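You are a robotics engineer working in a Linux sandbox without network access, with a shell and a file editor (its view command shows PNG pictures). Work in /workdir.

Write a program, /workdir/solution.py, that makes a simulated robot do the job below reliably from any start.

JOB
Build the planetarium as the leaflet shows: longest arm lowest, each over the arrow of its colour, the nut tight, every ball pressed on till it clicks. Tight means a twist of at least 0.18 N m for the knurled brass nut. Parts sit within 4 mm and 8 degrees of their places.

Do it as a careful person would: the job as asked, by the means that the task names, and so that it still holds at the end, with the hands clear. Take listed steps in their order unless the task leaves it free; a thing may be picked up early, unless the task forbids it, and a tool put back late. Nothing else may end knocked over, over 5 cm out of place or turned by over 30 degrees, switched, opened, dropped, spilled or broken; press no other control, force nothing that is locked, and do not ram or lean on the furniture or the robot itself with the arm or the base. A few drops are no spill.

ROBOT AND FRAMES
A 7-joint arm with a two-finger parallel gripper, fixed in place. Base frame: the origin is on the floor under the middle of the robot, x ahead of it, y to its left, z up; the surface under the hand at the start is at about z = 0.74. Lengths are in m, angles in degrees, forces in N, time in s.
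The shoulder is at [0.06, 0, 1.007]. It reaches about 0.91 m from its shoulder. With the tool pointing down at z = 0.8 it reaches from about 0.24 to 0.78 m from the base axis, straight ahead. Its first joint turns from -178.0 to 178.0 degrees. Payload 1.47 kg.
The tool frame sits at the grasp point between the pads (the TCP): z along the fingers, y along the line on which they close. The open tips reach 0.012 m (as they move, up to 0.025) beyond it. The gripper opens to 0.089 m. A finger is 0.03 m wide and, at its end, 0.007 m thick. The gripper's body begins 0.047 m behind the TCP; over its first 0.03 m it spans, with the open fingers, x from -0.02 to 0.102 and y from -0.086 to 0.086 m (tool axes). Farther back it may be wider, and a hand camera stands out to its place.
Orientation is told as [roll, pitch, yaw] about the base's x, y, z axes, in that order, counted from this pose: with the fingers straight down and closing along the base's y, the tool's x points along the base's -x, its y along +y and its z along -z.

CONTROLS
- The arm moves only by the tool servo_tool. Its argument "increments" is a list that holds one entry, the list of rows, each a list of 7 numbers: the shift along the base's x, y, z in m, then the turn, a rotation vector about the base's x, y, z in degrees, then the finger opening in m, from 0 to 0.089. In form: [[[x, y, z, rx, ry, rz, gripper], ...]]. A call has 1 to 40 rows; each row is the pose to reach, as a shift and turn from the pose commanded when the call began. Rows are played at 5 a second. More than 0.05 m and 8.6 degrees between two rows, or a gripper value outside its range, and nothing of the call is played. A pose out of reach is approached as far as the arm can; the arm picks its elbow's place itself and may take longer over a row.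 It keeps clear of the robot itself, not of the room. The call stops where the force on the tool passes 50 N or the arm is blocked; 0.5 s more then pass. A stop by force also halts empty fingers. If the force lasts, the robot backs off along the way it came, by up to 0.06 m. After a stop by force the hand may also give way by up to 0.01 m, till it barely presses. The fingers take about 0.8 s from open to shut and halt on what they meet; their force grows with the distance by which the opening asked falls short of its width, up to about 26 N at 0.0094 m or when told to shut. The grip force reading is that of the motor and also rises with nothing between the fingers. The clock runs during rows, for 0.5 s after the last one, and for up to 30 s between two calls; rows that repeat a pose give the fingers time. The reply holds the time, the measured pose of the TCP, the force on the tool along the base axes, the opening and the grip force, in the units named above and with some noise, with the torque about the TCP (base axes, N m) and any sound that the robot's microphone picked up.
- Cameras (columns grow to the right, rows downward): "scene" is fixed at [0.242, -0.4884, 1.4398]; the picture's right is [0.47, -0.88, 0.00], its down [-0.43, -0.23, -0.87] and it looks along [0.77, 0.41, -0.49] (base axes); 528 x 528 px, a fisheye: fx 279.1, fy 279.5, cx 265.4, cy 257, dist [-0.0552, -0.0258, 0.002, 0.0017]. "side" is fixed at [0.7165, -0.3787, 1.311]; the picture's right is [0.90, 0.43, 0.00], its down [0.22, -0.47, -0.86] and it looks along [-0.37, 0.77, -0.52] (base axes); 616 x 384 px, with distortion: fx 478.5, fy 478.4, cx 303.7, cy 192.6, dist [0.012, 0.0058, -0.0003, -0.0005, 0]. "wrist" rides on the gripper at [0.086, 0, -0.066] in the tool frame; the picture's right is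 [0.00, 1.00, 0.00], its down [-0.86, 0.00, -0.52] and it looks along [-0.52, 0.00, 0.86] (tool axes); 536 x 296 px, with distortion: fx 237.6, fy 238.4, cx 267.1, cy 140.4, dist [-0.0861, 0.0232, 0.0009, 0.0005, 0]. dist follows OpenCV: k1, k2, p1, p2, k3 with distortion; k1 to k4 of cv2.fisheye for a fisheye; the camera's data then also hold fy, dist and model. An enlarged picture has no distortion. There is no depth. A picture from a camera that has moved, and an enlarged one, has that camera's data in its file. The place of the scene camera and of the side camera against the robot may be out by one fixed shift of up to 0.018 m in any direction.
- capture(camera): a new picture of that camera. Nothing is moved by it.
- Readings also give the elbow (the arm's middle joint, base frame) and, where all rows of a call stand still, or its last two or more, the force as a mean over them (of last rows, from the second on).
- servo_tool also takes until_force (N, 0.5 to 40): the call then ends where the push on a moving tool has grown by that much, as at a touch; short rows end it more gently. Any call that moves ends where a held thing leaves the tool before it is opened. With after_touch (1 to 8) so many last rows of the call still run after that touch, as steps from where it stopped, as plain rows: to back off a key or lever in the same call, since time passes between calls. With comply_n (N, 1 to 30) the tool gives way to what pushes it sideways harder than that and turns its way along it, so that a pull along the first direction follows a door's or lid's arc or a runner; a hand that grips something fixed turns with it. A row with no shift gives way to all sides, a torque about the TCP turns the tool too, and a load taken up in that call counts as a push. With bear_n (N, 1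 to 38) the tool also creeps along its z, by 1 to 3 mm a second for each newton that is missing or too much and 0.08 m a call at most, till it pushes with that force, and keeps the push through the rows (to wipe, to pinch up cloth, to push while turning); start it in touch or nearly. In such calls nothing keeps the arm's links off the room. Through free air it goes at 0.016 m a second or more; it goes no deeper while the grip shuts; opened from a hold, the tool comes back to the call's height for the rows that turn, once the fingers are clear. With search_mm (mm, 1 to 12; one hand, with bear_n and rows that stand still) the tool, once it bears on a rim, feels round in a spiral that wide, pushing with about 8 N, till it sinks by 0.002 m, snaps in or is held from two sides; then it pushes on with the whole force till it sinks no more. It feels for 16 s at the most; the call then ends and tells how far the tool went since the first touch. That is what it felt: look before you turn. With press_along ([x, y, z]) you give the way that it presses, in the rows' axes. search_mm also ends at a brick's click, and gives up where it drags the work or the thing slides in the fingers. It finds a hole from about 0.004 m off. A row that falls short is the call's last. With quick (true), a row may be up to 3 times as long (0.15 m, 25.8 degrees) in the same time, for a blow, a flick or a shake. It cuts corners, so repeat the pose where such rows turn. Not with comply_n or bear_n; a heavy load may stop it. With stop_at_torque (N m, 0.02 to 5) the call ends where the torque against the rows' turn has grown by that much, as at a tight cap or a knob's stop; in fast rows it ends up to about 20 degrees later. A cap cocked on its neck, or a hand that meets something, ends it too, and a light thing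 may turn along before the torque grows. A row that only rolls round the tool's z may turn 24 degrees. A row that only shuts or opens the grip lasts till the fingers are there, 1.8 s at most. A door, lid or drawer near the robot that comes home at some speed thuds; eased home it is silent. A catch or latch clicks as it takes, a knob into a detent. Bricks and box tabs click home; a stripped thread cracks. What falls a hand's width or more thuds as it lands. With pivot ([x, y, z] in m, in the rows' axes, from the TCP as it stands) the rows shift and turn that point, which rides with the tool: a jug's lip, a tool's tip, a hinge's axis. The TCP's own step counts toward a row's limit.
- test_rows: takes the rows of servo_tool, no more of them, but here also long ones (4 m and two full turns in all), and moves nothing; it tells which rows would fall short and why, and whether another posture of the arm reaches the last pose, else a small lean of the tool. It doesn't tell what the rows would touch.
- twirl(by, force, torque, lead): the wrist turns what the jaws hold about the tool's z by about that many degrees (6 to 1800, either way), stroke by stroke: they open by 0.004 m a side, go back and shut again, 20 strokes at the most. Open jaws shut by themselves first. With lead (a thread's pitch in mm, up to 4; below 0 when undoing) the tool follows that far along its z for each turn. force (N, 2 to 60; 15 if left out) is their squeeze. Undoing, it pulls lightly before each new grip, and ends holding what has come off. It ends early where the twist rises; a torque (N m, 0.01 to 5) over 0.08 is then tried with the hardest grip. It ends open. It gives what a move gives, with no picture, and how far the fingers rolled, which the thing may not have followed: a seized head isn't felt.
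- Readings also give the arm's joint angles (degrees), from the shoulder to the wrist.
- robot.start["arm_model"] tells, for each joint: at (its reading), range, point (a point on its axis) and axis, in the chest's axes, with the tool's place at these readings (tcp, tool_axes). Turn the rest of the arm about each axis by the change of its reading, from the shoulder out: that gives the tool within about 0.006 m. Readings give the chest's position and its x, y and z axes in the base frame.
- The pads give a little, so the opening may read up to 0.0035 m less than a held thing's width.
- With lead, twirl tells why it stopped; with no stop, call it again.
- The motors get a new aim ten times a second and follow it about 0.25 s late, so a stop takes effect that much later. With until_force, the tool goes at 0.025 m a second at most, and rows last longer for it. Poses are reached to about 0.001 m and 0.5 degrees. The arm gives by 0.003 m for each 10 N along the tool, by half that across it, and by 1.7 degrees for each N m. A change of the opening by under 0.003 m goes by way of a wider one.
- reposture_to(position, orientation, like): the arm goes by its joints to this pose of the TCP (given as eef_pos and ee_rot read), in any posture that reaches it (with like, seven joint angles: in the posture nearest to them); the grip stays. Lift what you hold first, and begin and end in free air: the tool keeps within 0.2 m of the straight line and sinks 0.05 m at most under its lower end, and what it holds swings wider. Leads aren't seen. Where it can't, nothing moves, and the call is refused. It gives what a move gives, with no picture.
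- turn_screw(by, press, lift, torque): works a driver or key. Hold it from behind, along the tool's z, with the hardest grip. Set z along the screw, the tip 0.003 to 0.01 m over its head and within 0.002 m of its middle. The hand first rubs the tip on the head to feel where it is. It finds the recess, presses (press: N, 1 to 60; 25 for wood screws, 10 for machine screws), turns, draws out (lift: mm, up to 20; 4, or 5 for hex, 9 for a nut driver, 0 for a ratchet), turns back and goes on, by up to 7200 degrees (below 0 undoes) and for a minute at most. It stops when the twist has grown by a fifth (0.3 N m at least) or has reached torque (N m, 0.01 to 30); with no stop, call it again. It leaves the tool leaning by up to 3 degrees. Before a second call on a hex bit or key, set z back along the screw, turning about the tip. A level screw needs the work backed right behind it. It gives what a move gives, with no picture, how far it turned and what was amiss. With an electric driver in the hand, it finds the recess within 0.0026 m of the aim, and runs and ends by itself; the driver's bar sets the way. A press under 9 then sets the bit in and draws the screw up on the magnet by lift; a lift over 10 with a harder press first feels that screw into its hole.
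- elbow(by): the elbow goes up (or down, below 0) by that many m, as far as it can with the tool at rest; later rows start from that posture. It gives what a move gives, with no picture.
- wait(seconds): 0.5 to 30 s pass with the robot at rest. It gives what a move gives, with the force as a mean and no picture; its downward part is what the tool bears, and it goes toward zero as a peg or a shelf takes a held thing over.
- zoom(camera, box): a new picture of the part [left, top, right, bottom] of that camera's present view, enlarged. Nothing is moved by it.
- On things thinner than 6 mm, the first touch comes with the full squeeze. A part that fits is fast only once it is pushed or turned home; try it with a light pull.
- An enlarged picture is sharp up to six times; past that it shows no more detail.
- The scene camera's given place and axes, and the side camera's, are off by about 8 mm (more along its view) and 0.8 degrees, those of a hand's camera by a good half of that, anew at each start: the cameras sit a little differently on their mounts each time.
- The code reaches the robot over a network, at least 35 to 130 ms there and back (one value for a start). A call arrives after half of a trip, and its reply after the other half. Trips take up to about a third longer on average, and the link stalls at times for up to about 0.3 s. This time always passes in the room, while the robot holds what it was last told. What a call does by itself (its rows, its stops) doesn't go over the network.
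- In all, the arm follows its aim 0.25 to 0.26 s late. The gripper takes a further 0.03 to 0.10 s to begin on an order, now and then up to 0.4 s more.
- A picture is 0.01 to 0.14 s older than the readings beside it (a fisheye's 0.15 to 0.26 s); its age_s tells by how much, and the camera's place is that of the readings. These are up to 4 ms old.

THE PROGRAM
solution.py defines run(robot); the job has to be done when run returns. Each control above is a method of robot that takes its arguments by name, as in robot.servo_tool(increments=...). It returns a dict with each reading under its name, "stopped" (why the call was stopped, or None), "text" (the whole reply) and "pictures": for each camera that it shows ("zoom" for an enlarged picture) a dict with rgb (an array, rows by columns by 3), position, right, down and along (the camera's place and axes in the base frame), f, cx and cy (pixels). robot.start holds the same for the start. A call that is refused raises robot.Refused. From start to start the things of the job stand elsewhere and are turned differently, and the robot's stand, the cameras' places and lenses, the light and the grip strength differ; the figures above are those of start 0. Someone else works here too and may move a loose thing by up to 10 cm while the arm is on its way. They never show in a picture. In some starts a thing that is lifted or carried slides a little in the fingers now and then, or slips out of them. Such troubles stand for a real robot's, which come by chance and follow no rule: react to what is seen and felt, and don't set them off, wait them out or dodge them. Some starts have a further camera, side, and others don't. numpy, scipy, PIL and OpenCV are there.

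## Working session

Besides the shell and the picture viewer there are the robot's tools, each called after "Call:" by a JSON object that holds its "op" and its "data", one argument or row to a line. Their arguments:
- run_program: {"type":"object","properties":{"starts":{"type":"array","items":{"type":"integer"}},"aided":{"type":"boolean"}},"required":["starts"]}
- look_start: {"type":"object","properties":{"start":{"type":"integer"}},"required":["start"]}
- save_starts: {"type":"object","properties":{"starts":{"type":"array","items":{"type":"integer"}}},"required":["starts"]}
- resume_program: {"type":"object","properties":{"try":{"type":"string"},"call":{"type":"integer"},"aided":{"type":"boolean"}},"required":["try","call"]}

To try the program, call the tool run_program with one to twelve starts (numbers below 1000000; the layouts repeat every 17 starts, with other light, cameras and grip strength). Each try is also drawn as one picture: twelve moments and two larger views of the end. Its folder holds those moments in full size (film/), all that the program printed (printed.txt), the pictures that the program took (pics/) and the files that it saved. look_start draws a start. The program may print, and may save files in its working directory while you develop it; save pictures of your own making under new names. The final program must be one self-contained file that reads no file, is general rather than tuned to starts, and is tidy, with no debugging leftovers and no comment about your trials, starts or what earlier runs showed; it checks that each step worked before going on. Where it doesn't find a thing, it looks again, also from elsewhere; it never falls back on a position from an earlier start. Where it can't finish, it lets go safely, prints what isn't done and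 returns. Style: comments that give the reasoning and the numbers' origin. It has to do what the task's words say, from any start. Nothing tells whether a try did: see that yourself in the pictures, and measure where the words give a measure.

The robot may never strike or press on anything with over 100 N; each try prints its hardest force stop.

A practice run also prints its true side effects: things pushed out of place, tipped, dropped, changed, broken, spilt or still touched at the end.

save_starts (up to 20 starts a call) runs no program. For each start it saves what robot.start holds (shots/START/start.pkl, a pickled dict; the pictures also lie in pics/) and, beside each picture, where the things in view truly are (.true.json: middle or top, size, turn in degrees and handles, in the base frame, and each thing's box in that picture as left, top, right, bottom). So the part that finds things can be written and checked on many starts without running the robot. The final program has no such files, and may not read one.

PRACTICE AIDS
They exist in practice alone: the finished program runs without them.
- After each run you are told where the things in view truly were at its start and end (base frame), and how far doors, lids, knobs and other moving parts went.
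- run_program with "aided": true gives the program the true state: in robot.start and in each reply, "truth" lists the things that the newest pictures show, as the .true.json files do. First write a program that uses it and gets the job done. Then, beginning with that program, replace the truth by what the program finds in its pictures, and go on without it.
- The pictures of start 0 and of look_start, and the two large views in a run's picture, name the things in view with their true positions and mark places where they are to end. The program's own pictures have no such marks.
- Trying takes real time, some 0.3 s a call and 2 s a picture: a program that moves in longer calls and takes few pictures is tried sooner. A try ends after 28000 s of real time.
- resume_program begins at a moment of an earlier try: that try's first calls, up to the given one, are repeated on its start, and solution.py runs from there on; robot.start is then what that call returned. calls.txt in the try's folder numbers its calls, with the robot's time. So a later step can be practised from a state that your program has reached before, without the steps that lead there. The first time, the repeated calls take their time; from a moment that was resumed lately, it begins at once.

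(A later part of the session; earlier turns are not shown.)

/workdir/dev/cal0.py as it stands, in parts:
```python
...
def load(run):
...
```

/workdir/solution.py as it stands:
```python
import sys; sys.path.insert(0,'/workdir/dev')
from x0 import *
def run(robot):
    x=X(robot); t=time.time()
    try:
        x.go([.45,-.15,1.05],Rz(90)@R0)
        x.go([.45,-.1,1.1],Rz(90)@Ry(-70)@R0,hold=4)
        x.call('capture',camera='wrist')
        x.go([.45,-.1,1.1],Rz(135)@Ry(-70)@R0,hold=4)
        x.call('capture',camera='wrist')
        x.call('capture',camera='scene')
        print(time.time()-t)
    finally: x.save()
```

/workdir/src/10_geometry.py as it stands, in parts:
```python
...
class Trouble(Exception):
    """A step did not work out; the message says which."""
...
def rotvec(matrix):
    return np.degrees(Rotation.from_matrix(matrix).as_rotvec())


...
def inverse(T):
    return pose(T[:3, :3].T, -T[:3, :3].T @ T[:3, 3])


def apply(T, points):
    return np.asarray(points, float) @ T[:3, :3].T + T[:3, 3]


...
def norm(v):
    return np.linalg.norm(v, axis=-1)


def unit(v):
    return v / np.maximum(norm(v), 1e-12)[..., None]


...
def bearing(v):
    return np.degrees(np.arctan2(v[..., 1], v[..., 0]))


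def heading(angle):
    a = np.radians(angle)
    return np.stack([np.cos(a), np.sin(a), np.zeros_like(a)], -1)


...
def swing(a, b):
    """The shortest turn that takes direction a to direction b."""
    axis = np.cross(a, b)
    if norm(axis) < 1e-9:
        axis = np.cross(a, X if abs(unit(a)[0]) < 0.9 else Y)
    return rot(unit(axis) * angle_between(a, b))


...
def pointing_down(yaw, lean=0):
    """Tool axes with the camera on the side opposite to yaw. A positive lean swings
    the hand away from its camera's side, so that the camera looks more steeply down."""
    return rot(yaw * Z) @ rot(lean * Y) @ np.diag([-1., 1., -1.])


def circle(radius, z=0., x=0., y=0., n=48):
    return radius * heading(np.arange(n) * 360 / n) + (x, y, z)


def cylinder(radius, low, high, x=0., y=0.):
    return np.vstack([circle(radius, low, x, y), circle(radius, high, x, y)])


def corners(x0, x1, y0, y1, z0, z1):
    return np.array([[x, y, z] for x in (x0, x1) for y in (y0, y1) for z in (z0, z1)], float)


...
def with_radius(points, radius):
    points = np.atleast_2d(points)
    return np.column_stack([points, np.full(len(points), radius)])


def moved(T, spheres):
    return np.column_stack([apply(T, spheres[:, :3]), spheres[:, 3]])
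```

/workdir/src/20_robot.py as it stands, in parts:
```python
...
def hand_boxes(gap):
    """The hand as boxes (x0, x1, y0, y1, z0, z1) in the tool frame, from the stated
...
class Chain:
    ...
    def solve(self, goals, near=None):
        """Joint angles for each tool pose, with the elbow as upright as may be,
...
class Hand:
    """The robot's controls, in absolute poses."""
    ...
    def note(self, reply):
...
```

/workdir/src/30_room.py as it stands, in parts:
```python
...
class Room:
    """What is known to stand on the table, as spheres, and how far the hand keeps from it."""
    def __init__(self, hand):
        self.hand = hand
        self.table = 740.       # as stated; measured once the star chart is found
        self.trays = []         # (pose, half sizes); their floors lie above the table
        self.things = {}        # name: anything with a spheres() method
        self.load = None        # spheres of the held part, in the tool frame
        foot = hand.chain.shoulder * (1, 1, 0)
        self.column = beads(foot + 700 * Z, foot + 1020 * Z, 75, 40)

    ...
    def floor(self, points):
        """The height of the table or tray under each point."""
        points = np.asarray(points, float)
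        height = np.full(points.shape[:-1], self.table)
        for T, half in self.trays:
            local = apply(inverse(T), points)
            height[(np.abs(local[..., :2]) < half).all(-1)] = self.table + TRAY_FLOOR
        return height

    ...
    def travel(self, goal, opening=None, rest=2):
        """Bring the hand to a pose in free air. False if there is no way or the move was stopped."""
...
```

View /workdir/v/a.png

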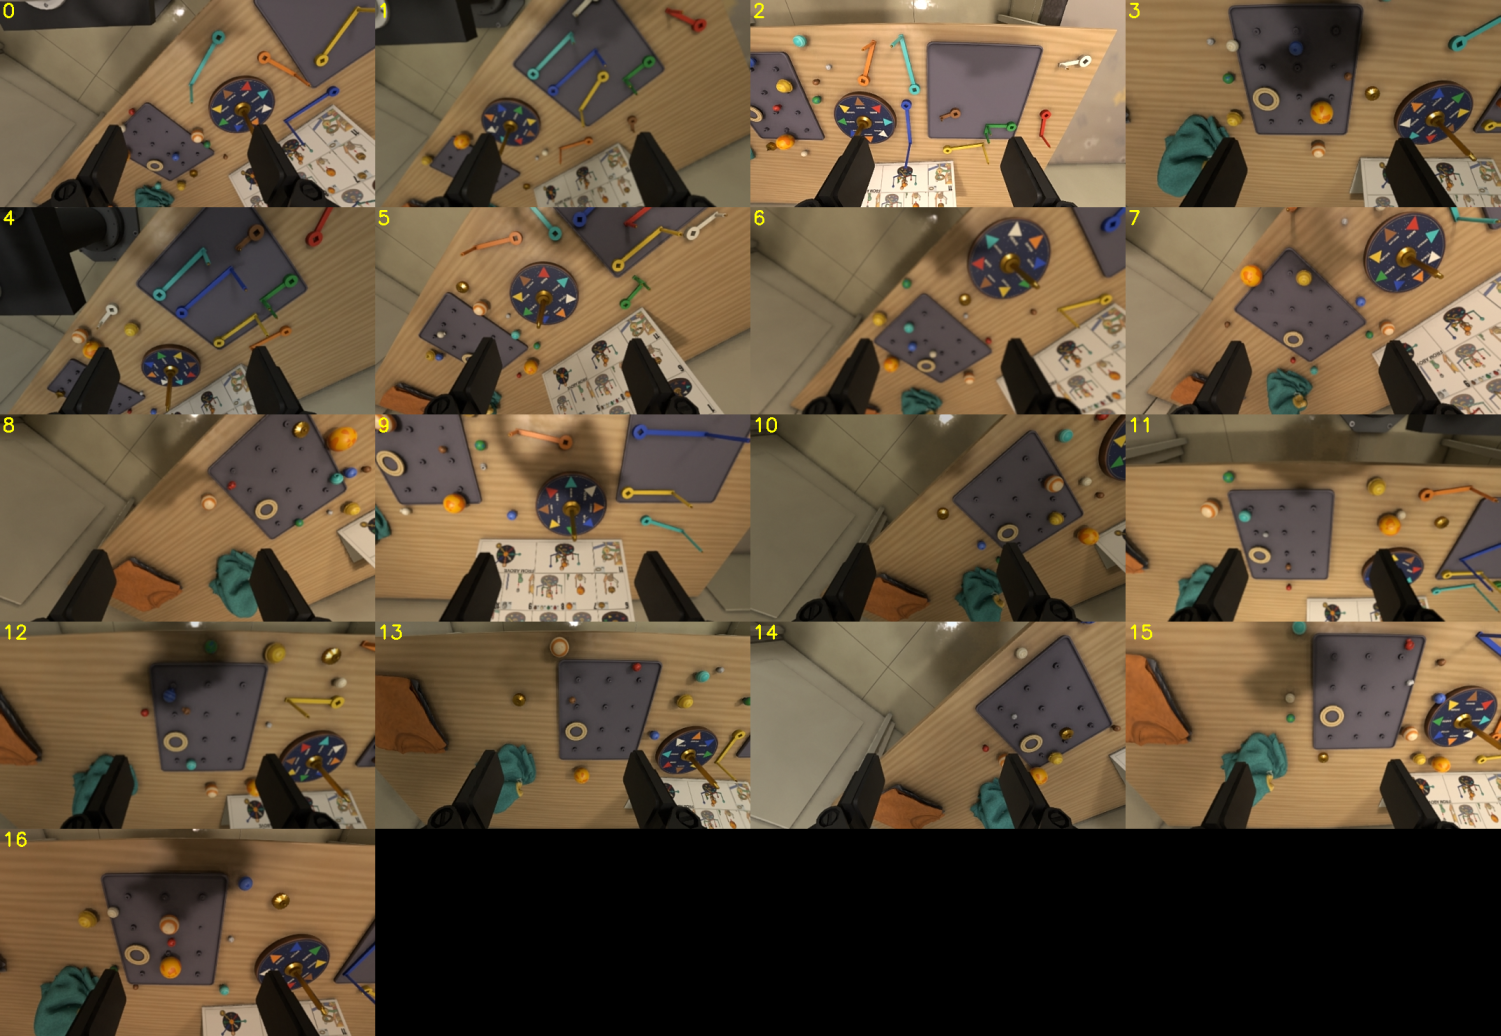

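```bash
cd /workdir; cat > src/00_head.py <<'E'
"""Builds the planetarium in the order of its leaflet.

Everything is found with the hand camera. Its mounting error is first measured on the
star chart's arrows. A sweep over the table then gives a map of the parts and of what is
in the way. Each part is looked at again just before it is gripped, measured in the hand,
and brought down on its place with a limit on the force.
"""
E
cat > src/15_parts.py <<'E'

# ------------------------------------------------------------------ the kit
# Sizes were measured in enlarged pictures. A part has solids (convex point sets, whose
# outlines show in a picture), marks (polygons on its faces) and beads (for clearance).

ARMS = ("blue", "teal", "yellow", "orange", "red", "green", "white", "brown")   # longest first
ARROWS = ("green", "blue", "orange", "white", "teal", "red", "brown", "yellow")  # anticlockwise
RADIUS = {"sun": 24, "orange": 19, "yellow": 16, "teal": 13, "blue": 12.5, "green": 11,
          "white": 10.5, "red": 9, "brown": 8, "moon": 6.5}
CHART, COLLAR, POST_TOP = 18, 34, 138.5     # heights over the table
HUB = 12                                    # height of an arm's hub, and of the nut's rim
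TRAY_FLOOR = 6


class Part:
    pose = None
    seated = False
    shapes, marks = (), ()

    def solids(self, eye):
        return self.shapes

    def spheres(self):
        return moved(self.pose, self.beads)


class Chart(Part):
    """The base: origin on the table under the post, x towards the green arrow."""
    name = "star chart"
    arrow = np.array([[56.96, -14.27, CHART], [83.26, 0, CHART], [56.96, 14.27, CHART]])
    beads = with_radius(np.vstack([circle(r, 7, n=r // 2) for r in (22, 37, 52, 67, 80)]), 12)

    def __init__(self):
        self.marks = [self.arrow @ rot(45 * k * Z).T for k in range(8)]


class Post(Part):
    name = "post"
    shapes = (cylinder(22, CHART, 26), cylinder(14, CHART, COLLAR),
              corners(-5, 5, -5, 5, COLLAR, 126.4), cylinder(4, 126, POST_TOP))
    beads = np.vstack([beads((0, 0, COLLAR), (0, 0, POST_TOP - 6), 7, 4),
                       with_radius(circle(13, 24, n=10), 10)])

    def __init__(self, chart):
        self.chart = chart

    @property
    def pose(self):
        return self.chart.pose


class Arm(Part):
    """Origin in the middle of the hub's underside, x along the beam."""

    def __init__(self, colour):
        self.name, self.colour, self.level = colour + " arm", colour, ARMS.index(colour)
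        self.length = 146 - 15 * self.level
        self.arrow = 45 * ARROWS.index(colour)
        # The risers bring all planets' pins to one height. A pin is given by its foot.
        self.pins = {colour: np.array([self.length, 0, 100. - HUB * self.level])}
        hub, beam = cylinder(14, 0, HUB), corners(10, self.length + 5, -5, 5, 1, 7)
        self.shapes = [hub, beam]
        self.beads = [with_radius(circle(8, 6, n=10), 6.5), beads((14, 0, 4), (self.length + 1, 0, 4), 5.3, 4)]
        if colour == "green":
            self.pins["moon"] = np.array([self.length, 29, 44.])
            self.shapes.append(corners(self.length - 5, self.length + 5, 0, 34, 1, 7))
            self.beads.append(beads((self.length, 0, 4), (self.length, 30, 4), 5.3, 4))
        for x, y, z in self.pins.values():
            self.shapes += [cylinder(3.5, 7, z, x, y),
                            np.vstack([cylinder(1.75, z, z + 4.8, x, y), circle(0.8, z + 6, x, y)])]
            self.beads.append(beads((x, y, 7), (x, y, z + 3), 3.8))
        self.beads = np.vstack(self.beads)
        # The square hole is cut so that the arm points along its arrow.
        self.marks = [circle(5.2 * 2 ** 0.5, HUB, n=4) @ rot((45 - self.arrow) * Z).T]


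class Nut(Part):
    """Origin in the middle of its underside."""
    name, colour = "nut", "brass"
    pins = {"sun": np.array([0, 0, 19.5])}
    shapes = (cylinder(14.7, 0, HUB), cylinder(6, HUB, 19.5), cylinder(1.75, 19.5, 24.5))
    beads = np.vstack([with_radius(circle(8.5, 6, n=10), 7), with_radius((0, 0, 18), 7)])


class Ring(Part):
    """Origin in the middle of its underside."""
    name, colour = "ring", "sand"
    shapes = (cylinder(28, 0, 4),)
    marks = (circle(16.5, 4),)
    beads = with_radius(circle(24, 2, n=30), 4.5)


class Ball(Part):
    """Origin at the centre; the stub with the hole points along -z."""

    def __init__(self, colour):
        self.colour, self.radius = colour, RADIUS[colour]
        self.name = colour if colour in ("sun", "moon") else colour + " planet"
        self.depth = np.sqrt(self.radius ** 2 - 25) + 4     # from the centre to the stub's end
        self.shapes = [cylinder(5, -self.depth, 4 - self.depth)]
        self.beads = np.array([[0, 0, 0, self.radius], [0, 0, 4 - self.depth, 5]])
        if colour == "yellow":                              # has a flange for the ring
            self.shapes.append(cylinder(18.5, -5, -3))
            self.beads = np.vstack([self.beads, with_radius(circle(15.5, -4, n=16), 3)])

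    def solids(self, eye):
        share = (self.radius / norm(eye)) ** 2
        limb = circle(self.radius * np.sqrt(1 - share), n=72) @ swing(Z, eye).T + share * eye
        return [limb] + self.shapes

E
cat > src/40_camera.py <<'E'

# ------------------------------------------------------------------ the hand camera

class View:
    """An undistorted picture, with the hand's state when it was taken."""

    def __init__(self, camera, picture):
        self.source = camera
        self.rgb = np.ascontiguousarray(picture["rgb"])
        self.height, self.width = self.rgb.shape[:2]
        self.f, self.centre = picture["f"], np.array([picture["cx"], picture["cy"]])
        axes = rot(rotvec(np.array([picture[k] for k in ("right", "down", "along")]).T))
        self.told = pose(axes, 1000 * np.array(picture["position"])) @ inverse(MOUNT)
        self.gap = camera.hand.gap

    @property
    def tool(self):
        bias = self.source.bias
        return pose(rot(-bias[3:]) @ self.told[:3, :3], self.told[:3, 3] - bias[:3])

    @property
    def eye(self):
        return self.tool @ self.source.mount

    def project(self, points):
        """Pixels of points given in the camera's frame."""
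        return self.centre + self.f * points[..., :2] / np.maximum(points[..., 2:], 5)

    def pixels(self, points):
        return self.project(apply(inverse(self.eye), points))

    def inside(self, pixels, margin=0):
        return ((pixels >= margin) & (pixels <= (self.width - 1 - margin, self.height - 1 - margin))).all(-1)

    def on_plane(self, pixels, height):
        eye = self.eye
        rays = np.concatenate([(pixels - self.centre) / self.f, np.ones_like(pixels[..., :1])], -1) @ eye[:3, :3].T
        return eye[:3, 3] + rays * ((height - eye[2, 3]) / np.minimum(rays[..., 2], -0.05))[..., None]

    def depths(self, things=(), grow=1.5):
        """For each pixel, how near the fingers or any of the things come in front of the camera."""
        seen = inverse(self.eye)
        bodies = [apply(inverse(self.source.mount), corners(*box)) for box in hand_boxes(self.gap)[:6]]
        for thing in things:
            C = seen @ thing.pose
            bodies += [apply(C, solid) for solid in thing.solids(inverse(C)[:3, 3])]
        depth = np.full((self.height, self.width), 1e4, np.float32)
        for body in sorted(bodies, key=lambda b: -b[:, 2].min()):
            near = body[:, 2].min()
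            if body[:, 2].max() > 10 and near > -20:
                hull = cv2.convexHull(self.project(body).round().astype(np.int32))
                cv2.fillConvexPoly(depth, hull, float(near))
                width = 2 * grow * self.f / max(body[:, 2].mean(), 60)
                cv2.polylines(depth, [hull], True, float(near), max(1, int(width)))
        return depth

    def outline(self, part, C):
        """Points on the edges that the part shows when its pose in the camera's frame is C,
        and the outward normal of each in the picture."""
        union = np.zeros((self.height, self.width), np.uint8)
        loops = []
        for solid in part.solids(inverse(C)[:3, 3]):
            pixels = self.project(apply(C, solid))
            hull = cv2.convexHull(pixels.astype(np.float32), returnPoints=False)[:, 0]
            cv2.fillConvexPoly(union, (16 * pixels[hull]).round().astype(np.int32), 1, shift=4)
            loops.append((solid[hull], True))
        points, normals = [np.empty((0, 3))], [np.empty((0, 2))]
        for loop, silhouette in loops + [(mark, False) for mark in part.marks]:
            pixels = self.project(apply(C, loop))
            sides = np.roll(pixels, -1, 0) - pixels
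            along = np.concatenate([[0], np.cumsum(norm(sides))])
            at = np.arange(1, min(along[-1], 2e4), 3.)
            side = np.searchsorted(along, at) - 1
            share = ((at - along[side]) / norm(sides[side]))[:, None]
            p = loop[side] * (1 - share) + np.roll(loop, -1, 0)[side] * share
            n = unit(sides[side])[:, ::-1] * (1, -1)
            uv = self.project(apply(C, p))
            n *= np.sign(((uv - pixels.mean(0)) * n).sum(1))[:, None]
            keep = self.inside(uv, 5)
            if silhouette:
                keep &= sample(union, uv + 2.5 * n, cv2.INTER_NEAREST) == 0
            elif len(loop) < 8:         # corners blur
                keep &= np.minimum(at - along[side], along[side + 1] - at) > 3
            points.append(p[keep])
            normals.append(n[keep])
        return np.vstack(points), np.vstack(normals)

    def nearest_edge(self, pixels, normals, reach):
        """How far along each normal the best edge lies, and its contrast. A change of hue
        counts more than one of brightness, which shadows make too."""
        steps = np.arange(-reach - 2, reach + 2.1, 0.5)
        grid = pixels[:, None] + steps[:, None] * normals[:, None]
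        across = normals[:, None, ::-1] * (1, -1)
        image = self.rgb.astype(np.float32)
        profile = sum(sample(image, grid + k * across) for k in (-1, 0, 1)) / 3
        change, level = profile[:, 5:] - profile[:, :-5], (profile[:, 5:] + profile[:, :-5]) / 2
        shade = (change * unit(level + 8)).sum(-1)
        contrast = np.sqrt(6 * (change ** 2).sum(-1) - 5 * shade ** 2 + 1e-9) / np.sqrt(norm(level) + 30)
        middles = (steps[5:] + steps[:-5]) / 2
        best = (contrast * (1 - 0.3 * (middles / reach) ** 2))[:, 1:-1].argmax(1) + 1
        a, b, c = (contrast[np.arange(len(best)), best + k] for k in (-1, 0, 1))
        offset = middles[best] + 0.25 * np.clip((a - c) / np.minimum(a - 2 * b + c, -1e-6), -2, 2)
        return offset, b * ((b >= a * 0.97) & (b >= c * 0.97))

    def plan(self, image, corner, shape, scale, height):
        """The picture, or an image of its size, redrawn as a map of a level plane
        (columns along x, rows along y, scale mm a pixel)."""
        seen = inverse(self.eye)
        K = np.array([[self.f, 0, self.centre[0]], [0, self.f, self.centre[1]], [0, 0, 1]])
        H = K @ np.column_stack([scale * seen[:3, :2], apply(seen, (*corner[:2], height))])
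        return cv2.warpPerspective(image, H, shape[::-1], flags=cv2.INTER_LINEAR | cv2.WARP_INVERSE_MAP)


def sample(image, pixels, how=cv2.INTER_LINEAR):
    """The image's values at any array of pixel positions."""
    flat = np.asarray(pixels, np.float32).reshape(-1, 2)
    grid = np.resize(flat, (len(flat) // 1000 + 1, 1000, 2)) if len(flat) else np.zeros((1, 1, 2), np.float32)
    values = cv2.remap(image, grid, None, how, borderMode=cv2.BORDER_REPLICATE)
    return values.reshape(-1, *image.shape[2:])[:len(flat)].reshape(pixels.shape[:-1] + image.shape[2:])


def match_edges(part, views, placed, sigma, slack, others=()):
    """Fit a part's edges to pictures. placed(x, view) gives the part's pose in the camera's
    frame for the unknowns x, which are expected within sigma; slack is how many mm the
    edges may be out at first. Returns x and the share of the edges that was found."""
    sigma = np.asarray(sigma, float)
    x = np.zeros(len(sigma))
    depths = [view.depths(others) for view in views]
    share = 0.
    for narrowing in (1, 0.7, 0.45, 0.3, 0.15, 0, 0):
        slopes, misses, weights, scales = [], [], [], []
        for view, depth in zip(views, depths):
            C = placed(x, view)
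            points, normals = view.outline(part, C)
            seen = apply(C, points)
            clear = sample(depth, view.project(seen), cv2.INTER_NEAREST) > seen[:, 2] + 3
            if clear.sum() < 8:
                continue
            points, normals, pixels = points[clear], normals[clear], view.project(seen[clear])
            zoom = view.f / seen[clear, 2].mean()
            reach = max(2.5, 0.35 * zoom, narrowing * slack * zoom)
            offset, contrast = view.nearest_edge(pixels, normals, round(2 * reach) / 2)
            slopes.append(np.column_stack([((view.project(apply(placed(x + 0.01 * e, view), points)) - pixels)
                                            * normals).sum(1) / 0.01 for e in np.eye(len(x))]))
            misses.append(offset)
            weights.append(np.clip(contrast / 1.5 - 0.3, 0, 1))
            scales.append(np.full(len(offset), reach / 4))
        if not slopes:
            return x, 0.
        J, miss, weight, scale = map(np.concatenate, (slopes, misses, weights, scales))
        step = np.zeros(len(x))
        for k in (3, 2, 1.4, 1, 1):
            # Neighbouring points err together: about ten count as one independent reading.
            w = 0.1 * weight / (scale ** 2 + ((miss - J @ step) / k) ** 2)
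            step = np.linalg.solve(J.T @ (w[:, None] * J) + np.diag(sigma ** -2), J.T @ (w * miss) - x / sigma ** 2)
        x = x + step
        share = np.mean((weight > 0.3) & (np.abs(miss - J @ step) < 2 * scale))
    return x, share


def nudged(T, x, axes=np.eye(3)):
    """The pose shifted by x[:3] and turned about its origin by x[3:], both in the given axes."""
    return pose(rot(axes @ x[3:6]) @ T[:3, :3], T[:3, 3] + axes @ x[:3])


def fit(part, T, views, sigma, slack, others=(), axes=np.eye(3)):
    """Refine the pose of a part that stands still while the views are taken."""
    seen = {view: inverse(view.eye) for view in views}
    x, share = match_edges(part, views, lambda x, view: seen[view] @ nudged(T, x, axes), sigma, slack, others)
    return nudged(T, x, axes), share


class Camera:
    def __init__(self, hand):
        self.hand = hand
        self.lens = {k: v for k, v in hand.robot.start["pictures"]["wrist"].items() if k != "rgb"}
        self.size = np.array(hand.robot.start["pictures"]["wrist"]["rgb"].shape[1::-1])
        self.mount = MOUNT
        self.biases, self.bias = [], np.zeros(6)

    def take(self, box=None):
        box = (0, 0, *self.size) if box is None else box
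        reply = self.hand.robot.zoom(camera="wrist", box=[int(b) for b in box])
        view = View(self, reply["pictures"]["zoom"])
        # A picture's stated place is finer and fresher than the last move's reading,
        # but lies off it by a constant, which is averaged out here.
        T = self.hand.pose
        self.biases.append([*(view.told - T)[:3, 3], *rotvec(view.told[:3, :3] @ T[:3, :3].T)])
        self.bias = np.median(self.biases, 0)
        return view

    def raw_pixels(self, points, tool):
        """Where points lie in the camera's own, distorted picture."""
        seen = apply(inverse(tool @ self.mount), points)
        flat = np.clip(seen[..., :2] / np.maximum(seen[..., 2:], 5), -1.5, 1.5)
        r2, lens = (flat ** 2).sum(-1, keepdims=True), self.lens
        flat *= 1 + lens["dist"][0] * r2 + lens["dist"][1] * r2 ** 2
        return flat * lens["f"] + (lens["cx"], lens["cy"])

    def frame(self, points, margin):
        """An enlarged picture that holds the points, with a margin in mm round them."""
        points = np.atleast_2d(points)
        pixels = self.raw_pixels(points, self.hand.pose)
        distance = norm(points - apply(self.hand.pose, self.mount[:3, 3])).min()
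        low, high = pixels.min(0), pixels.max(0)
        # Enlarging more than six times shows nothing more.
        half = self.size / 2 * np.clip(((high - low + 2 * margin * self.lens["f"] / distance) / self.size).max(), 1 / 6, 1)
        middle = np.clip((low + high) / 2, half, self.size - half)
        return self.take(np.concatenate([middle - half, middle + half]).round())

    def viewpoint(self, target, distance, yaw, lean, up=10, right=0):
        """The tool pose that has the target so many degrees off the picture's middle."""
        R = pointing_down(yaw, lean)
        ray = self.mount[:3, :3] @ unit(np.array([np.tan(np.radians(right)), -np.tan(np.radians(up)), 1]))
        return pose(R, target - R @ (self.mount[:3, 3] + distance * ray))

E
cat > dev/t.py <<'E'
import pickle,sys,numpy as np,json
for f in ('10_geometry','15_parts','20_robot','30_room','40_camera'): exec(open(f'/workdir/src/{f}.py').read())
np.set_printoptions(precision=2,suppress=True,linewidth=170)
class R: pass
log=pickle.load(open('/workdir/runs/005_start8/log.pkl','rb'))
r=R(); r.start=log[0][2]; h=Hand(r); c=Camera(h); V={}
for i,(n,a,d) in enumerate(log):
    if 'eef_pos' in d: h.note(d)
    if n=='zoom': r.zoom=lambda **k:d; V[i]=c.take()
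print(c.bias)
ch=Chart(); ch.pose=pose(rot(-48*Z),(364,475,740)); post=Post(ch)
vs=[V[i] for i in (4,6,9,11,14,17)]
import time; t=time.time()
x,s=match_edges(ch,vs,lambda x,v:inverse(v.tool@nudged(MOUNT,x[6:]))@nudged(ch.pose,x),[20,20,20,.01,.01,5,6,6,6,1,1,1],8,[post])
print(x,s,time.time()-t)
c.mount=nudged(MOUNT,x[6:]); ch.pose=nudged(ch.pose,x)
for v in vs:
    T,s=fit(ch,ch.pose,[v],[3,3,.01,.01,.01,2],2,[post]); print(T[:3,3],bearing(T[:3,0]),s)
a=Arm('teal'); T=pose(rot(166*Z),(291,337,740))
for vs in ([V[27]],[V[29]],[V[27],V[29]]):
    t=time.time(); T2,s=fit(a,T,vs,[3,3,3,1,1,3],3); print(T2[:3,3],rotvec(T2[:3,:3]),s,time.time()-t)
cols=[]
for k,n in enumerate(ARROWS):
    p=apply(ch.pose,heading(45.*k)*66+18*Z); print(n,[sample(cv2.blur(V[i].rgb,(5,5)),V[i].pixels(p[None]))[0] for i in (4,9,11,14,17)])
E
python3 dev/t.py
```

```text
[ 1.01  0.02  0.4   0.02  0.   -0.01]Traceback (most recent call last):
  File "/workdir/dev/t.py", line 12, in <module>
    vs=[V[i] for i in (4,6,9,11,14,17)]
        ~^^^
KeyError: 4
```

```bash
cd /workdir; head -12 runs/005_start8/calls.txt | cut -c1-150; python3 - <<'E'
import pickle
log=pickle.load(open('/workdir/runs/005_start8/log.pkl','rb'))
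print([i for i,(n,a,d) in enumerate(log) if n=='zoom'])
E
ls runs/005_start8/pics/*zoom.png | sed 's/.*\///; s/_zoom.png//' | tr '\n' ' '; cat runs/005_start8/pics/004_zoom.json
```

```text
1 3.6 s servo_tool
2 7.1 s servo_tool
3 7.3 s zoom
4 9.3 s servo_tool
5 9.5 s zoom
6 12.9 s servo_tool
7 13.1 s zoom
8 16.0 s servo_tool
9 16.2 s zoom
10 19.9 s servo_tool
11 20.0 s zoom
12 26.1 s servo_tool
[3, 5, 7, 9, 11, 13, 16, 17, 18, 21, 23, 25, 27, 29, 31, 33, 35, 38, 40, 42, 44, 46, 48, 50, 52, 54, 56, 58, 60, 62, 64, 66, 68, 70, 72, 74, 76, 78, 80, 82, 84]
004 006 009 011 014 017 021 022 023 027 029 032 034 037 039 041 044 048 050 053 055 058 060 063 065 068 070 073 075 078 080 083 085 088 090 093 095 097 100 102 105 {"position": [0.3638, 0.5798, 1.0028], "right": [1.0, 0.0005, 0.0029], "down": [-0.0011, -0.8573, 0.5148], "along": [0.0028, -0.5148, -0.8573], "f": 368.3, "cx": 268.5, "cy": 202.3, "age_s": 0.116}
```

```bash
cd /workdir; sed -i 's/(4,6,9,11,14,17)/(3,5,7,9,11,13)/; s/V\[27\]/V[21]/g; s/V\[29\]/V[23]/g; s/(4,9,11,14,17)/(3,7,9,11,13)/' dev/t.py; python3 dev/t.py
```

```text
[ 1.01  0.02  0.4   0.02  0.   -0.01]
[-0.37 -0.3   0.46  0.   -0.    0.13 -5.62  3.03  5.59 -0.23  0.79  0.14] 0.9940155595451825 0.513174295425415
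[363.54 474.73 740.46] -47.89004765159431 0.9961538461538462
[363.62 474.58 740.46] -47.88086758704503 1.0
[363.53 474.61 740.46] -47.86327252403049 1.0
[363.74 474.75 740.46] -47.86925926832002 0.9932885906040269
[363.68 474.71 740.46] -47.86436963220881 0.9964285714285714
[363.66 474.83 740.46] -47.861855866415254 0.9961977186311787
[290.74 338.01 739.4 ] [ -0.69  -0.07 167.2 ] 0.9771428571428571 0.06670260429382324
[290.64 337.73 739.88] [ -0.78  -0.12 167.42] 0.9086538461538461 0.07190513610839844
[290.5  338.05 740.34] [ -0.3   -0.23 167.22] 0.921875 0.11931562423706055
green [array([ 69, 134,  61], dtype=uint8), array([ 76, 140,  67], dtype=uint8), array([ 75, 137,  66], dtype=uint8), array([42, 82, 36], dtype=uint8), array([64, 43,  8], dtype=uint8)]
blue [array([ 62,  75, 144], dtype=uint8), array([ 60,  73, 141], dtype=uint8), array([ 64,  76, 144], dtype=uint8), array([ 64,  75, 140], dtype=uint8), array([ 54,  70, 142], dtype=uint8)]
orange [array([155,  83,  29], dtype=uint8), array([219, 124,  46], dtype=uint8), array([213, 121,  49], dtype=uint8), array([137,  72,  23], dtype=uint8), array([211, 119,  44], dtype=uint8)]
white [array([152, 136, 105], dtype=uint8), array([229, 208, 171], dtype=uint8), array([153, 137, 106], dtype=uint8), array([146, 131, 102], dtype=uint8), array([150, 133, 103], dtype=uint8)]
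teal [array([ 52, 109,  93], dtype=uint8), array([ 81, 168, 150], dtype=uint8), array([ 74, 151, 134], dtype=uint8), array([ 50, 105,  90], dtype=uint8), array([ 48, 106,  90], dtype=uint8)]
red [array([125,  40,  28], dtype=uint8), array([128,  42,  30], dtype=uint8), array([122,  38,  25], dtype=uint8), array([121,  45,  34], dtype=uint8), array([122,  36,  24], dtype=uint8)]
brown [array([138,  89,  54], dtype=uint8), array([93, 60, 33], dtype=uint8), array([89, 56, 30], dtype=uint8), array([107,  73,  48], dtype=uint8), array([110,  70,  40], dtype=uint8)]
yellow [array([73, 32,  7], dtype=uint8), array([152, 118,  30], dtype=uint8), array([181, 144,  44], dtype=uint8), array([142, 110,  36], dtype=uint8), array([142, 109,  24], dtype=uint8)]
```

```bash
cd /workdir; cat > src/50_survey.py <<'E'

# ------------------------------------------------------------------ finding things

# The arrows' colours as the camera shows them in ordinary light.
ARROW_RGB = {"green": (75, 138, 66), "blue": (62, 75, 143), "orange": (215, 122, 47),
             "white": (229, 208, 171), "teal": (80, 166, 148), "red": (170, 54, 38),
             "brown": (138, 89, 52), "yellow": (205, 160, 42)}


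def hue(rgb):
    """Colour without brightness, so that shadows hardly change it."""
    rgb = np.asarray(rgb, np.float32) + 4
    return rgb / rgb.sum(-1, keepdims=True)


def grid(radius, scale):
    span = np.arange(-int(radius / scale), int(radius / scale) + 1) * scale
    return np.stack(np.meshgrid(span, span), -1).astype(np.float32)


def peaks(score, spacing, count):
    """(column, row) of the highest local maxima."""
    rows, columns = np.nonzero(score >= cv2.dilate(score, np.ones((spacing, spacing), np.uint8)))
    best = np.argsort(-score[rows, columns])[:count]
    return np.column_stack([columns[best], rows[best]])


def spot_chart(view, table):
    """A rough pose of the chart in a view, or None: eight bright spots in a ring,
    whose colours come in the arrows' order."""
    scale, height = 3., table + CHART
    corner = view.on_plane(np.array([view.width / 2, view.height / 2]), height)[:2] - 600
    clear = view.depths() > 1e3
    rgb = view.plan(cv2.blur(view.rgb, (2, 2)), corner, (400, 400), scale, height)
    known = view.plan(clear.astype(np.float32), corner, (400, 400), scale, height)
    light = np.log(rgb.max(-1) + np.float32(10))
    offsets = grid(90, scale)
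    ring = (np.abs(norm(offsets) - 66) < 7).astype(np.float32)
    ring /= ring.sum()
    wave = ring * np.exp(8j * np.radians(bearing(offsets)))
    eightfold = cv2.filter2D(light, -1, wave.real) + 1j * cv2.filter2D(light, -1, wave.imag)
    score = (np.abs(eightfold) * (cv2.filter2D(known, -1, ring) > 0.75)).astype(np.float32)
    wanted = hue([ARROW_RGB[colour] for colour in ARROWS])
    for column, row in peaks(score, 15, 4):
        yaw = np.angle(eightfold[row, column], deg=True) / 8
        spots = (column, row) + 66 / scale * heading(yaw + 45 * np.arange(8))[:, :2]
        hues = hue(sample(rgb, spots))
        agreement = [np.corrcoef((np.roll(hues, -k, 0) - hues.mean(0)).ravel(),
                                 (wanted - wanted.mean(0)).ravel())[0, 1] for k in range(8)]
        if score[row, column] > 0.08 and max(agreement) > 0.7:
            return pose(rot((yaw + 45 * np.argmax(agreement)) * Z), (*(corner + scale * np.array([column, row])), table))
    return None


class Scene:
    """The robot and what it knows of the table."""

    def __init__(self, robot):
        self.hand = Hand(robot)
        self.camera = Camera(self.hand)
        self.room = Room(self.hand)
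        self.chart = Chart()
        self.post = Post(self.chart)
        self.arms = {colour: Arm(colour) for colour in ARMS}
        self.balls = {colour: Ball(colour) for colour in RADIUS}
        self.nut, self.ring = Nut(), Ring()
        self.parts = [*self.arms.values(), self.nut, *self.balls.values(), self.ring]
        self.room.things = {thing.name: thing for thing in [self.chart, self.post] + self.parts}

    def azimuth(self, point):
        return bearing(point - self.hand.chain.shoulder)

    def overhead(self, azimuth, out=520, height=420):
        """A pose high over the table with the camera turned sideways, so that the picture's
        width spans the arm's reach and its upper half, clear of the fingers, looks straight down."""
        spot = self.hand.chain.shoulder * (1, 1, 0) + out * heading(azimuth) + self.room.table * Z
        side = 90 if self.hand.joints[6] > 0 else -90
        return self.camera.viewpoint(spot, height, azimuth + side, 16, up=15)

    def find_chart(self):
        first = self.azimuth(self.hand.pose[:3, 3])
        for turn in (None, 0, 25, 50, 75, -25, -50, -75, 100, -100):
            if turn is None or self.room.travel(self.overhead(first + turn)):
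                self.chart.pose = spot_chart(self.camera.take(), self.room.table)
                if self.chart.pose is not None:
                    return
        raise Trouble("the star chart was not found")

    def calibrate(self):
        """Measure how the camera really sits on the hand, along with the chart's pose.
        The views differ in side, slant, distance and the chart's place in the picture,
        so that no error of the one can pass for an error of the other."""
        chart, camera = self.chart, self.camera
        stations = [(-110, 5, 310, 12, 20), (-75, -25, 400, 3, -22), (-35, 40, 330, 14, 24),
                    (-10, -22, 310, 6, -8), (5, 30, 430, 15, -27), (30, -5, 270, 10, -18),
                    (55, -25, 380, 4, 24), (85, 38, 340, 14, 22), (115, 0, 400, 14, -25)]
        views = []
        for turn, lean, distance, up, right in stations[::-1 if self.hand.joints[6] > 0 else 1]:
            middle = apply(chart.pose, CHART * Z)
            if self.room.travel(camera.viewpoint(middle, distance, self.azimuth(middle) + turn, lean, up, right), rest=3):
                views.append(camera.frame(apply(chart.pose, circle(85, CHART)), 15))
        rough = [spot_chart(view, self.room.table) for view in views]
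        if sum(T is not None for T in rough) < 5:
            return False
        start = [T for T in rough if T is not None][-1]
        start[:3, 3] = np.median([T[:3, 3] for T in rough if T is not None], 0)
        chart.pose = start
        for slack in (10, 3):
            T, mount = chart.pose, camera.mount
            x, share = match_edges(chart, views, lambda x, view: inverse(view.tool @ nudged(mount, x[6:])) @ nudged(T, x),
                                   (20, 20, 20, 0.01, 0.01, 5, 8, 8, 8, 2, 2, 2), slack, [self.post])
            chart.pose, camera.mount = nudged(T, x), nudged(mount, x[6:])
        self.room.table = chart.pose[2, 3]
        return share > 0.85

    def sweep(self, azimuths, **where):
        """Pictures of the table, two side by side from each station."""
        now = self.azimuth(self.hand.pose[:3, 3])
        views = []
        for azimuth in sorted(azimuths, reverse=bool(now > np.mean(azimuths))):
            if self.room.travel(self.overhead(azimuth, **where), OPEN):
                views += [self.camera.take(np.array(box) * np.tile(self.camera.size, 2))
                          for box in ((0, 0, 0.54, 0.54), (0.46, 0, 1, 0.54))]
        return views

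E
cat > src/90_run.py <<'E'

def run(robot):
    scene = Scene(robot)
    scene.find_chart()
    log(scene.chart.pose[:3, 3])
    log(scene.calibrate(), scene.chart.pose[:3, 3], bearing(scene.chart.pose[:3, 0]), (scene.camera.mount - MOUNT)[:3, 3], rotvec(scene.camera.mount[:3, :3] @ MOUNT[:3, :3].T))
    scene.room.fog = 0
    scene.views = scene.sweep(scene.azimuth(scene.chart.pose[:3, 3]) + np.arange(-70, 71, 14))
    checkpoint(scene, "survey")
E
python3 - <<'E'
s=open('/workdir/src/30_room.py').read()
s=s.replace("""        self.trays = []  ""","""        self.fog = 150.         # until the table is mapped, anything might stand this high
        self.trays = []  """)
s=s.replace("height = np.full(points.shape[:-1], self.table)","height = np.full(points.shape[:-1], self.table + self.fog)")
open('/workdir/src/30_room.py','w').write(s)
E
cat > dev/harness.py <<'E'

# ====================== dev harness (never in the final build)
import pickle as _pk, time as _time, os as _os, traceback as _tb, sys as _sys, io as _io
np.set_printoptions(precision=2, suppress=True, linewidth=200)
_DEV = dict(n=0, out=None, clock=0, t0=_time.time())
def log(*a):
    f = _DEV['out'] or _sys.stdout
    print('[%d %.0fs]' % (_DEV['n'], _DEV['clock']), *[round(float(x), 2) if isinstance(x, (float, np.floating)) else x for x in a], file=f, flush=True)
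class _P(_pk.Pickler):
    def persistent_id(self, o):
        if isinstance(o, _Proxy): return ('robot',)
        if isinstance(o, type) and globals().get(o.__name__) is o and o.__module__ == _P.__module__: return ('cls', o.__name__)
    def reducer_override(self, o):
        if isinstance(o, Part) or (type(o).__module__ == _P.__module__ and not isinstance(o, type) and not callable(o)):
            return (_mk_new(), (type(o),), o.__dict__)
        return NotImplemented
def _mk_new():
    import copyreg
    return copyreg._reconstructor if False else object.__new__
def load_state(path, robot=None):
    class U(_pk.Unpickler):
        def persistent_load(self, p): return robot if p[0] == 'robot' else globals()[p[1]]
    return U(open(path, 'rb')).load()
def checkpoint(job, name):
    if _DEV.get('replay'): return
    with open('state_%04d_%s.pkl' % (_DEV['n'], name.replace(' ', '_')), 'wb') as f: _P(f).dump(job)
class _Proxy:
    def __init__(s, robot):
        s._r = robot; s.start = robot.start; s.Refused = robot.Refused; s._f = open('log.pkl', 'wb'); s._w('start', {}, robot.start)
    def _w(s, name, k, d):
        if isinstance(d, dict) and 'pictures' in d:
            d = dict(d, pictures={c: dict(p, rgb=cv2.imencode('.png', p['rgb'], [cv2.IMWRITE_PNG_COMPRESSION, 1])[1]) for c, p in d['pictures'].items()})
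        _pk.dump((_DEV['n'], name, k, d), s._f); s._f.flush()
    def __getattr__(s, name):
        if name.startswith('_'): raise AttributeError(name)
        def call(**k):
            try: d = getattr(s._r, name)(**k)
            except s.Refused as e:
                log('REFUSED', name, e); s._w(name, k, str(e)); raise
            _DEV['n'] += 1; _DEV['clock'] = d.get('clock', _DEV['clock']); s._w(name, k, d)
            if 'eef_pos' in d:
                extra = [l for l in d['text'].split('\n') if l.split(':')[0] not in ('clock','eef_pos','ee_rot','force','mean force','ft_torque','finger_gap','grip_force','joint angles','elbow','chest position','chest axes',"joints allow a turn about the tool's z of")]
                if extra: log('  <%s>' % name, ' '.join(extra)[:330])
            return d
        return call
def read_log(path):
    f = open(path, 'rb')
    while True:
        try: n, name, k, d = _pk.load(f)
        except EOFError: return
        if isinstance(d, dict):
            for p in d.get('pictures', {}).values(): p['rgb'] = cv2.imdecode(p['rgb'], 1)
        yield n, name, k, d
class Replay(_Proxy):
    class Refused(Exception): pass
    class End(BaseException): pass
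    def __init__(s, folder, after=0):
        s._it = read_log(folder + '/log.pkl'); n, _, _, s.start = next(s._it); _DEV['replay'] = True
        while n < after: n = next(s._it)[0]
        _DEV['n'] = n; s._peek = None
    def __getattr__(s, name):
        if name.startswith('_'): raise AttributeError(name)
        def call(**k):
            while True:
                item = s._peek or next(s._it, None); s._peek = None
                if item is None: raise s.End()
                n, nm, _, d = item
                if nm == name: break
                if name == 'test_rows': s._peek = item; return dict(text='', stopped=None)
                if name != 'zoom' and nm == 'zoom': log('replay: no', name, 'here'); s._peek = item; return s._last
                log('replay: skipping', nm, 'for', name)
                if isinstance(d, dict) and 'eef_pos' in d: s._last = d
            _DEV['n'] = n
            if isinstance(d, str): raise s.Refused(d)
            if 'eef_pos' in d: s._last = d; _DEV['clock'] = d['clock']
            return d
        return call
_plain_run = run
def run(robot):
    _DEV['out'] = open('out.txt', 'w')
    if RESUME: _DEV['n'] = int(_os.path.basename(RESUME).split('_')[1])
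    p = _Proxy(robot)
    try:
        if RESUME: resume(load_state(RESUME, p))
        else: _plain_run(p)
    except Exception:
        log(_tb.format_exc()); print(_tb.format_exc()[-700:])
    log('end; real', _time.time() - _DEV['t0'])
E
cat > build.py <<'E'
#!/usr/bin/env python3
"""build.py [final] [resume=state.pkl] [tail=file.py]"""
import glob,sys,ast,re
opt=dict((a.split('=')+[1])[:2] for a in sys.argv[1:])
src=''.join(open(f).read() for f in sorted(glob.glob('/workdir/src/*.py')))
if 'final' in opt:
    lines=src.split('\n'); drop=set()
    for n in ast.walk(ast.parse(src)):
        if isinstance(n,ast.Expr) and isinstance(n.value,ast.Call) and getattr(n.value.func,'id','') in('log','checkpoint'):
            drop|=set(range(n.lineno-1,n.end_lineno))
    src='\n'.join(l for i,l in enumerate(lines) if i not in drop)
    src=re.sub(r'\n{4,}','\n\n\n',src).rstrip()+'\n'
else:
    r=glob.glob('/workdir/runs/'+opt['resume'])[0] if 'resume' in opt else None
    src+='\nRESUME=%r\n'%r+'def resume(job): job.finish()\n'
    if 'tail' in opt: src+=open(opt['tail']).read()
    src+=open('/workdir/dev/harness.py').read()
    open('/workdir/dev/sol.py','w').write(src)
    if r: print(r)
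compile(src,'solution.py','exec')
if 'offline' not in opt: open('/workdir/solution.py','w').write(src)
E
python3 build.py; cat > dev/t.py <<'E'
from sol import *
import pickle,json
class R: pass
for s in range(17):
    d=pickle.load(open(f'/workdir/shots/{s}/start.pkl','rb')); p=dict(d['pictures']['wrist'])
    K=np.array([[p['f'],0,p['cx']],[0,p['fy'],p['cy']],[0,0,1]]); K2=K.copy(); K2[1,1]=p['f']
    p['rgb']=cv2.undistort(p['rgb'],K,p['dist'],None,K2)
    r=R(); r.start=d; r.zoom=lambda **k:dict(pictures=dict(zoom=p)); sc=Scene(r)
    T=spot_chart(sc.camera.take(),740)
    t=json.load(open(f'/workdir/shots/{s}/pics/000_scene.true.json'))['things'][0]
    print(s,None if T is None else (T[:2,3],bearing(T[:3,0]).round()),t['centre'],t['yaw'])
E
cd dev; python3 t.py
```

```text
0 (array([365.82, 439.92]), np.float64(-45.0)) [0.371, 0.442, 0.809] -45.0
1 (array([409.13, 290.04]), np.float64(148.0)) [0.408, 0.289, 0.809] 150.0
2 (array([634.22, -12.43]), np.float64(-90.0)) [0.632, -0.011, 0.809] -90.0
3 (array([512.34,  -3.4 ]), np.float64(147.0)) [0.511, -0.019, 0.809] 149.0
4 (array([359.35, 451.27]), np.float64(-157.0)) [0.352, 0.454, 0.809] -158.0
5 (array([434.97, 304.98]), np.float64(-47.0)) [0.438, 0.305, 0.809] -47.0
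6 (array([418.58, 304.26]), np.float64(46.0)) [0.421, 0.302, 0.809] 46.0
7 (array([481.01, 335.23]), np.float64(-44.0)) [0.481, 0.334, 0.809] -44.0
8 None [0.364, 0.475, 0.809] -48.0
9 (array([578.01,  58.86]), np.float64(1.0)) [0.58, 0.057, 0.809] 2.0
10 (array([431.71, 211.67]), np.float64(136.0)) [0.407, 0.406, 0.809] -45.0
11 None [0.534, -0.095, 0.809] -120.0
12 (array([578.32,  67.09]), np.float64(-2.0)) [0.581, 0.065, 0.809] -3.0
13 (array([638.99, 133.89]), np.float64(89.0)) [0.643, 0.136, 0.809] 88.0
14 None [0.333, 0.329, 0.809] 122.0
15 (array([528.25,  31.06]), np.float64(-89.0)) [0.526, 0.038, 0.809] -89.0
16 None [0.549, 0.018, 0.809] 149.0
```

```bash
cd /workdir/dev; sed -i 's/^from sol import \*/exec(open("sol.py").read().replace("        if score[row, column] > 0.08","        if max(agreement)>.55: print(\\"   \\",score[row,column],max(agreement))\\n        if score[row, column] > 0.08"))/' t.py; python3 t.py | grep '^   '
```

```text
    0.31888053 0.9988045892871558
    0.20666389 0.9937586014862366
    0.3449496 0.9973303500427833
    0.23501155 0.9974301651236773
    0.1649404 0.9969334761877001
    0.31238562 0.9962864368120221
    0.33908108 0.9974268115406475
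    0.34041446 0.9984568457408799
    0.1825127 0.563948109611986
    0.32941398 0.993723422613284
    0.17959478 0.7010596257473071
    0.20077023 0.6922748524484483
    0.1710254 0.6460316464882208
    0.31364426 0.8095149210335298
    0.30461913 0.9915789736869902
    0.31020448 0.9970740943569759
```

```bash
cd /workdir; sed -i 's/max(agreement) > 0.7:/max(agreement) > 0.9:/' src/50_survey.py; python3 build.py
```

```text
(no output)
```

Call:
{"op": "run_program", "data": {
  "starts": [25,30]
}}

```text
start 25: the program ran to its end; ended at 48 s after 73 calls; force stops 0; side effects: none; picture: runs/010_start25/film.png
truly, at the start (base frame, m): star chart base middle [0.364, 0.475, 0.809], turned -48.0 degrees; blue planet arm middle [0.155, 0.563, 0.799], turned 136.0 degrees; teal planet arm middle [0.23, 0.352, 0.787], turned 167.0 degrees; yellow planet arm middle [0.362, 0.653, 0.781], turned -44.0 degrees; flat planet ring middle [0.611, 0.179, 0.758], turned -45.0 degrees; orange planet arm middle [0.218, 0.597, 0.781], turned 136.0 degrees; red planet arm middle [0.231, 0.757, 0.769], turned -45.0 degrees; green planet arm middle [0.149, 0.737, 0.771], turned -44.0 degrees; white planet arm middle [0.029, 0.588, 0.763], turned 142.0 degrees; brown planet arm middle [0.032, 0.751, 0.751], turned 57.0 degrees; blue planet middle [0.513, 0.365, 0.754], turned -25.0 degrees; teal planet middle [0.527, 0.333, 0.759], turned 131.0 degrees; yellow planet middle [0.61, 0.416, 0.757], turned -6.0 degrees; orange planet middle [0.588, 0.03, 0.76], turned 63.0 degrees; red planet middle [0.548, 0.083, 0.755], turned 169.0 degrees; green planet middle [0.651, 0.281, 0.758], turned -62.0 degrees
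truly, at the end (base frame, m): star chart base middle [0.364, 0.475, 0.809], turned -48.0 degrees; blue planet arm middle [0.155, 0.563, 0.799], turned 136.0 degrees; teal planet arm middle [0.23, 0.352, 0.787], turned 167.0 degrees; yellow planet arm middle [0.362, 0.653, 0.781], turned -44.0 degrees; flat planet ring middle [0.611, 0.179, 0.758], turned -45.0 degrees; orange planet arm middle [0.218, 0.597, 0.781], turned 136.0 degrees; red planet arm middle [0.231, 0.757, 0.769], turned -45.0 degrees; green planet arm middle [0.149, 0.737, 0.771], turned -44.0 degrees; white planet arm middle [0.029, 0.588, 0.763], turned 142.0 degrees; brown planet arm middle [0.032, 0.751, 0.751], turned 57.0 degrees; blue planet middle [0.513, 0.365, 0.754], turned -25.0 degrees; teal planet middle [0.527, 0.333, 0.759], turned 131.0 degrees; yellow planet middle [0.61, 0.416, 0.757], turned -6.0 degrees; orange planet middle [0.588, 0.03, 0.76], turned 63.0 degrees; red planet middle [0.548, 0.083, 0.755], turned 169.0 degrees; green planet middle [0.651, 0.281, 0.758], turned -62.0 degrees

start 30: the program ran to its end; ended at 46 s after 64 calls; force stops 0; side effects: none; picture: runs/010_start30/film.png
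truly, at the start (base frame, m): star chart base middle [0.643, 0.136, 0.809], turned 88.0 degrees; blue planet arm middle [0.503, 0.412, 0.799], turned 90.0 degrees; teal planet arm middle [0.435, 0.404, 0.793], turned 90.0 degrees; yellow planet arm middle [0.633, 0.274, 0.781], turned -3.0 degrees; flat planet ring middle [0.559, -0.205, 0.758], turned -90.0 degrees; orange planet arm middle [0.59, 0.438, 0.781], turned -121.0 degrees; red planet arm middle [0.533, 0.543, 0.775], turned 164.0 degrees; green planet arm middle [0.754, 0.495, 0.765], turned -167.0 degrees; white planet arm middle [0.473, 0.631, 0.757], turned 30.0 degrees; brown planet arm middle [0.599, 0.674, 0.751], turned -25.0 degrees; blue planet middle [0.574, 0.011, 0.754], turned 4.0 degrees; teal planet middle [0.409, 0.078, 0.754], turned 161.0 degrees; yellow planet middle [0.471, 0.058, 0.757], turned 65.0 degrees; orange planet middle [0.353, -0.247, 0.76], turned -40.0 degrees; red planet middle [0.392, -0.082, 0.756], turned -173.0 degrees; green planet middle [0.47, 0.234, 0.752], turned -59.0 degrees
truly, at the end (base frame, m): star chart base middle [0.643, 0.136, 0.809], turned 88.0 degrees; blue planet arm middle [0.503, 0.412, 0.799], turned 90.0 degrees; teal planet arm middle [0.435, 0.404, 0.793], turned 90.0 degrees; yellow planet arm middle [0.633, 0.274, 0.781], turned -3.0 degrees; flat planet ring middle [0.559, -0.205, 0.758], turned -90.0 degrees; orange planet arm middle [0.59, 0.438, 0.781], turned -121.0 degrees; red planet arm middle [0.533, 0.543, 0.775], turned 164.0 degrees; green planet arm middle [0.754, 0.495, 0.765], turned -167.0 degrees; white planet arm middle [0.473, 0.631, 0.757], turned 30.0 degrees; brown planet arm middle [0.599, 0.674, 0.751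], turned -25.0 degrees; blue planet middle [0.574, 0.011, 0.754], turned 4.0 degrees; teal planet middle [0.409, 0.078, 0.754], turned 161.0 degrees; yellow planet middle [0.471, 0.058, 0.757], turned 65.0 degrees; orange planet middle [0.353, -0.247, 0.76], turned -40.0 degrees; red planet middle [0.392, -0.082, 0.756], turned -173.0 degrees; green planet middle [0.47, 0.234, 0.752], turned -59.0 degrees
```

```bash
cd /workdir; cat runs/010*/out.txt | cut -c1-260; ls -la --time-style=full-iso runs/010_start25 | head -20; ls -la --time-style=full-iso runs/010_start30/out.txt runs/010_start30/pics/000_scene.png
```

```text
[10 11s] [360.36 469.57 740.  ]
[29 18s] False [360.36 469.57 740.  ] -47.59 [0. 0. 0.] [0. 0. 0.]
[73 48s] end; real 108.12
[1 0s] [635.22 138.41 740.  ]
[20 12s] False [635.22 138.41 740.  ] 88.09 [0. 0. 0.] [0. 0. 0.]
[64 45s] end; real 92.11
total 17420
drwxr-xr-x  4 agent agent     4096 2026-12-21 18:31:23.254248767 +0000 .
drwxr-xr-x 12 agent agent     4096 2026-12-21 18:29:21.754244579 +0000 ..
-rw-r--r--  1 agent agent     1319 1970-01-01 00:00:00.000000000 +0000 calls.txt
drwxr-xr-x  2 agent agent     4096 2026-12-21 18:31:23.218248766 +0000 film
-rw-r--r--  1 agent agent   799777 1970-01-01 00:00:00.000000000 +0000 film.png
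-rw-r--r--  1 agent agent  6422612 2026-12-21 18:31:13.086248416 +0000 log.pkl
-rw-r--r--  1 agent agent      125 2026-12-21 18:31:13.110248417 +0000 out.txt
drwxr-xr-x  2 agent agent     4096 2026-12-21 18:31:13.041738207 +0000 pics
-rw-r--r--  1 agent agent        0 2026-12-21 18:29:23.365100424 +0000 printed.txt
-rw-r--r--  1 agent agent    47548 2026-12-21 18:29:21.764007974 +0000 solution.py
-rw-r--r--  1 agent agent 10533205 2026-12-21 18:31:13.110248417 +0000 state_0073_survey.pkl
-rw-r--r-- 1 agent agent    121 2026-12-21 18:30:57.106247866 +0000 runs/010_start30/out.txt
-rw-r--r-- 1 agent agent 333514 1970-01-01 00:00:00.000000000 +0000 runs/010_start30/pics/000_scene.png
```

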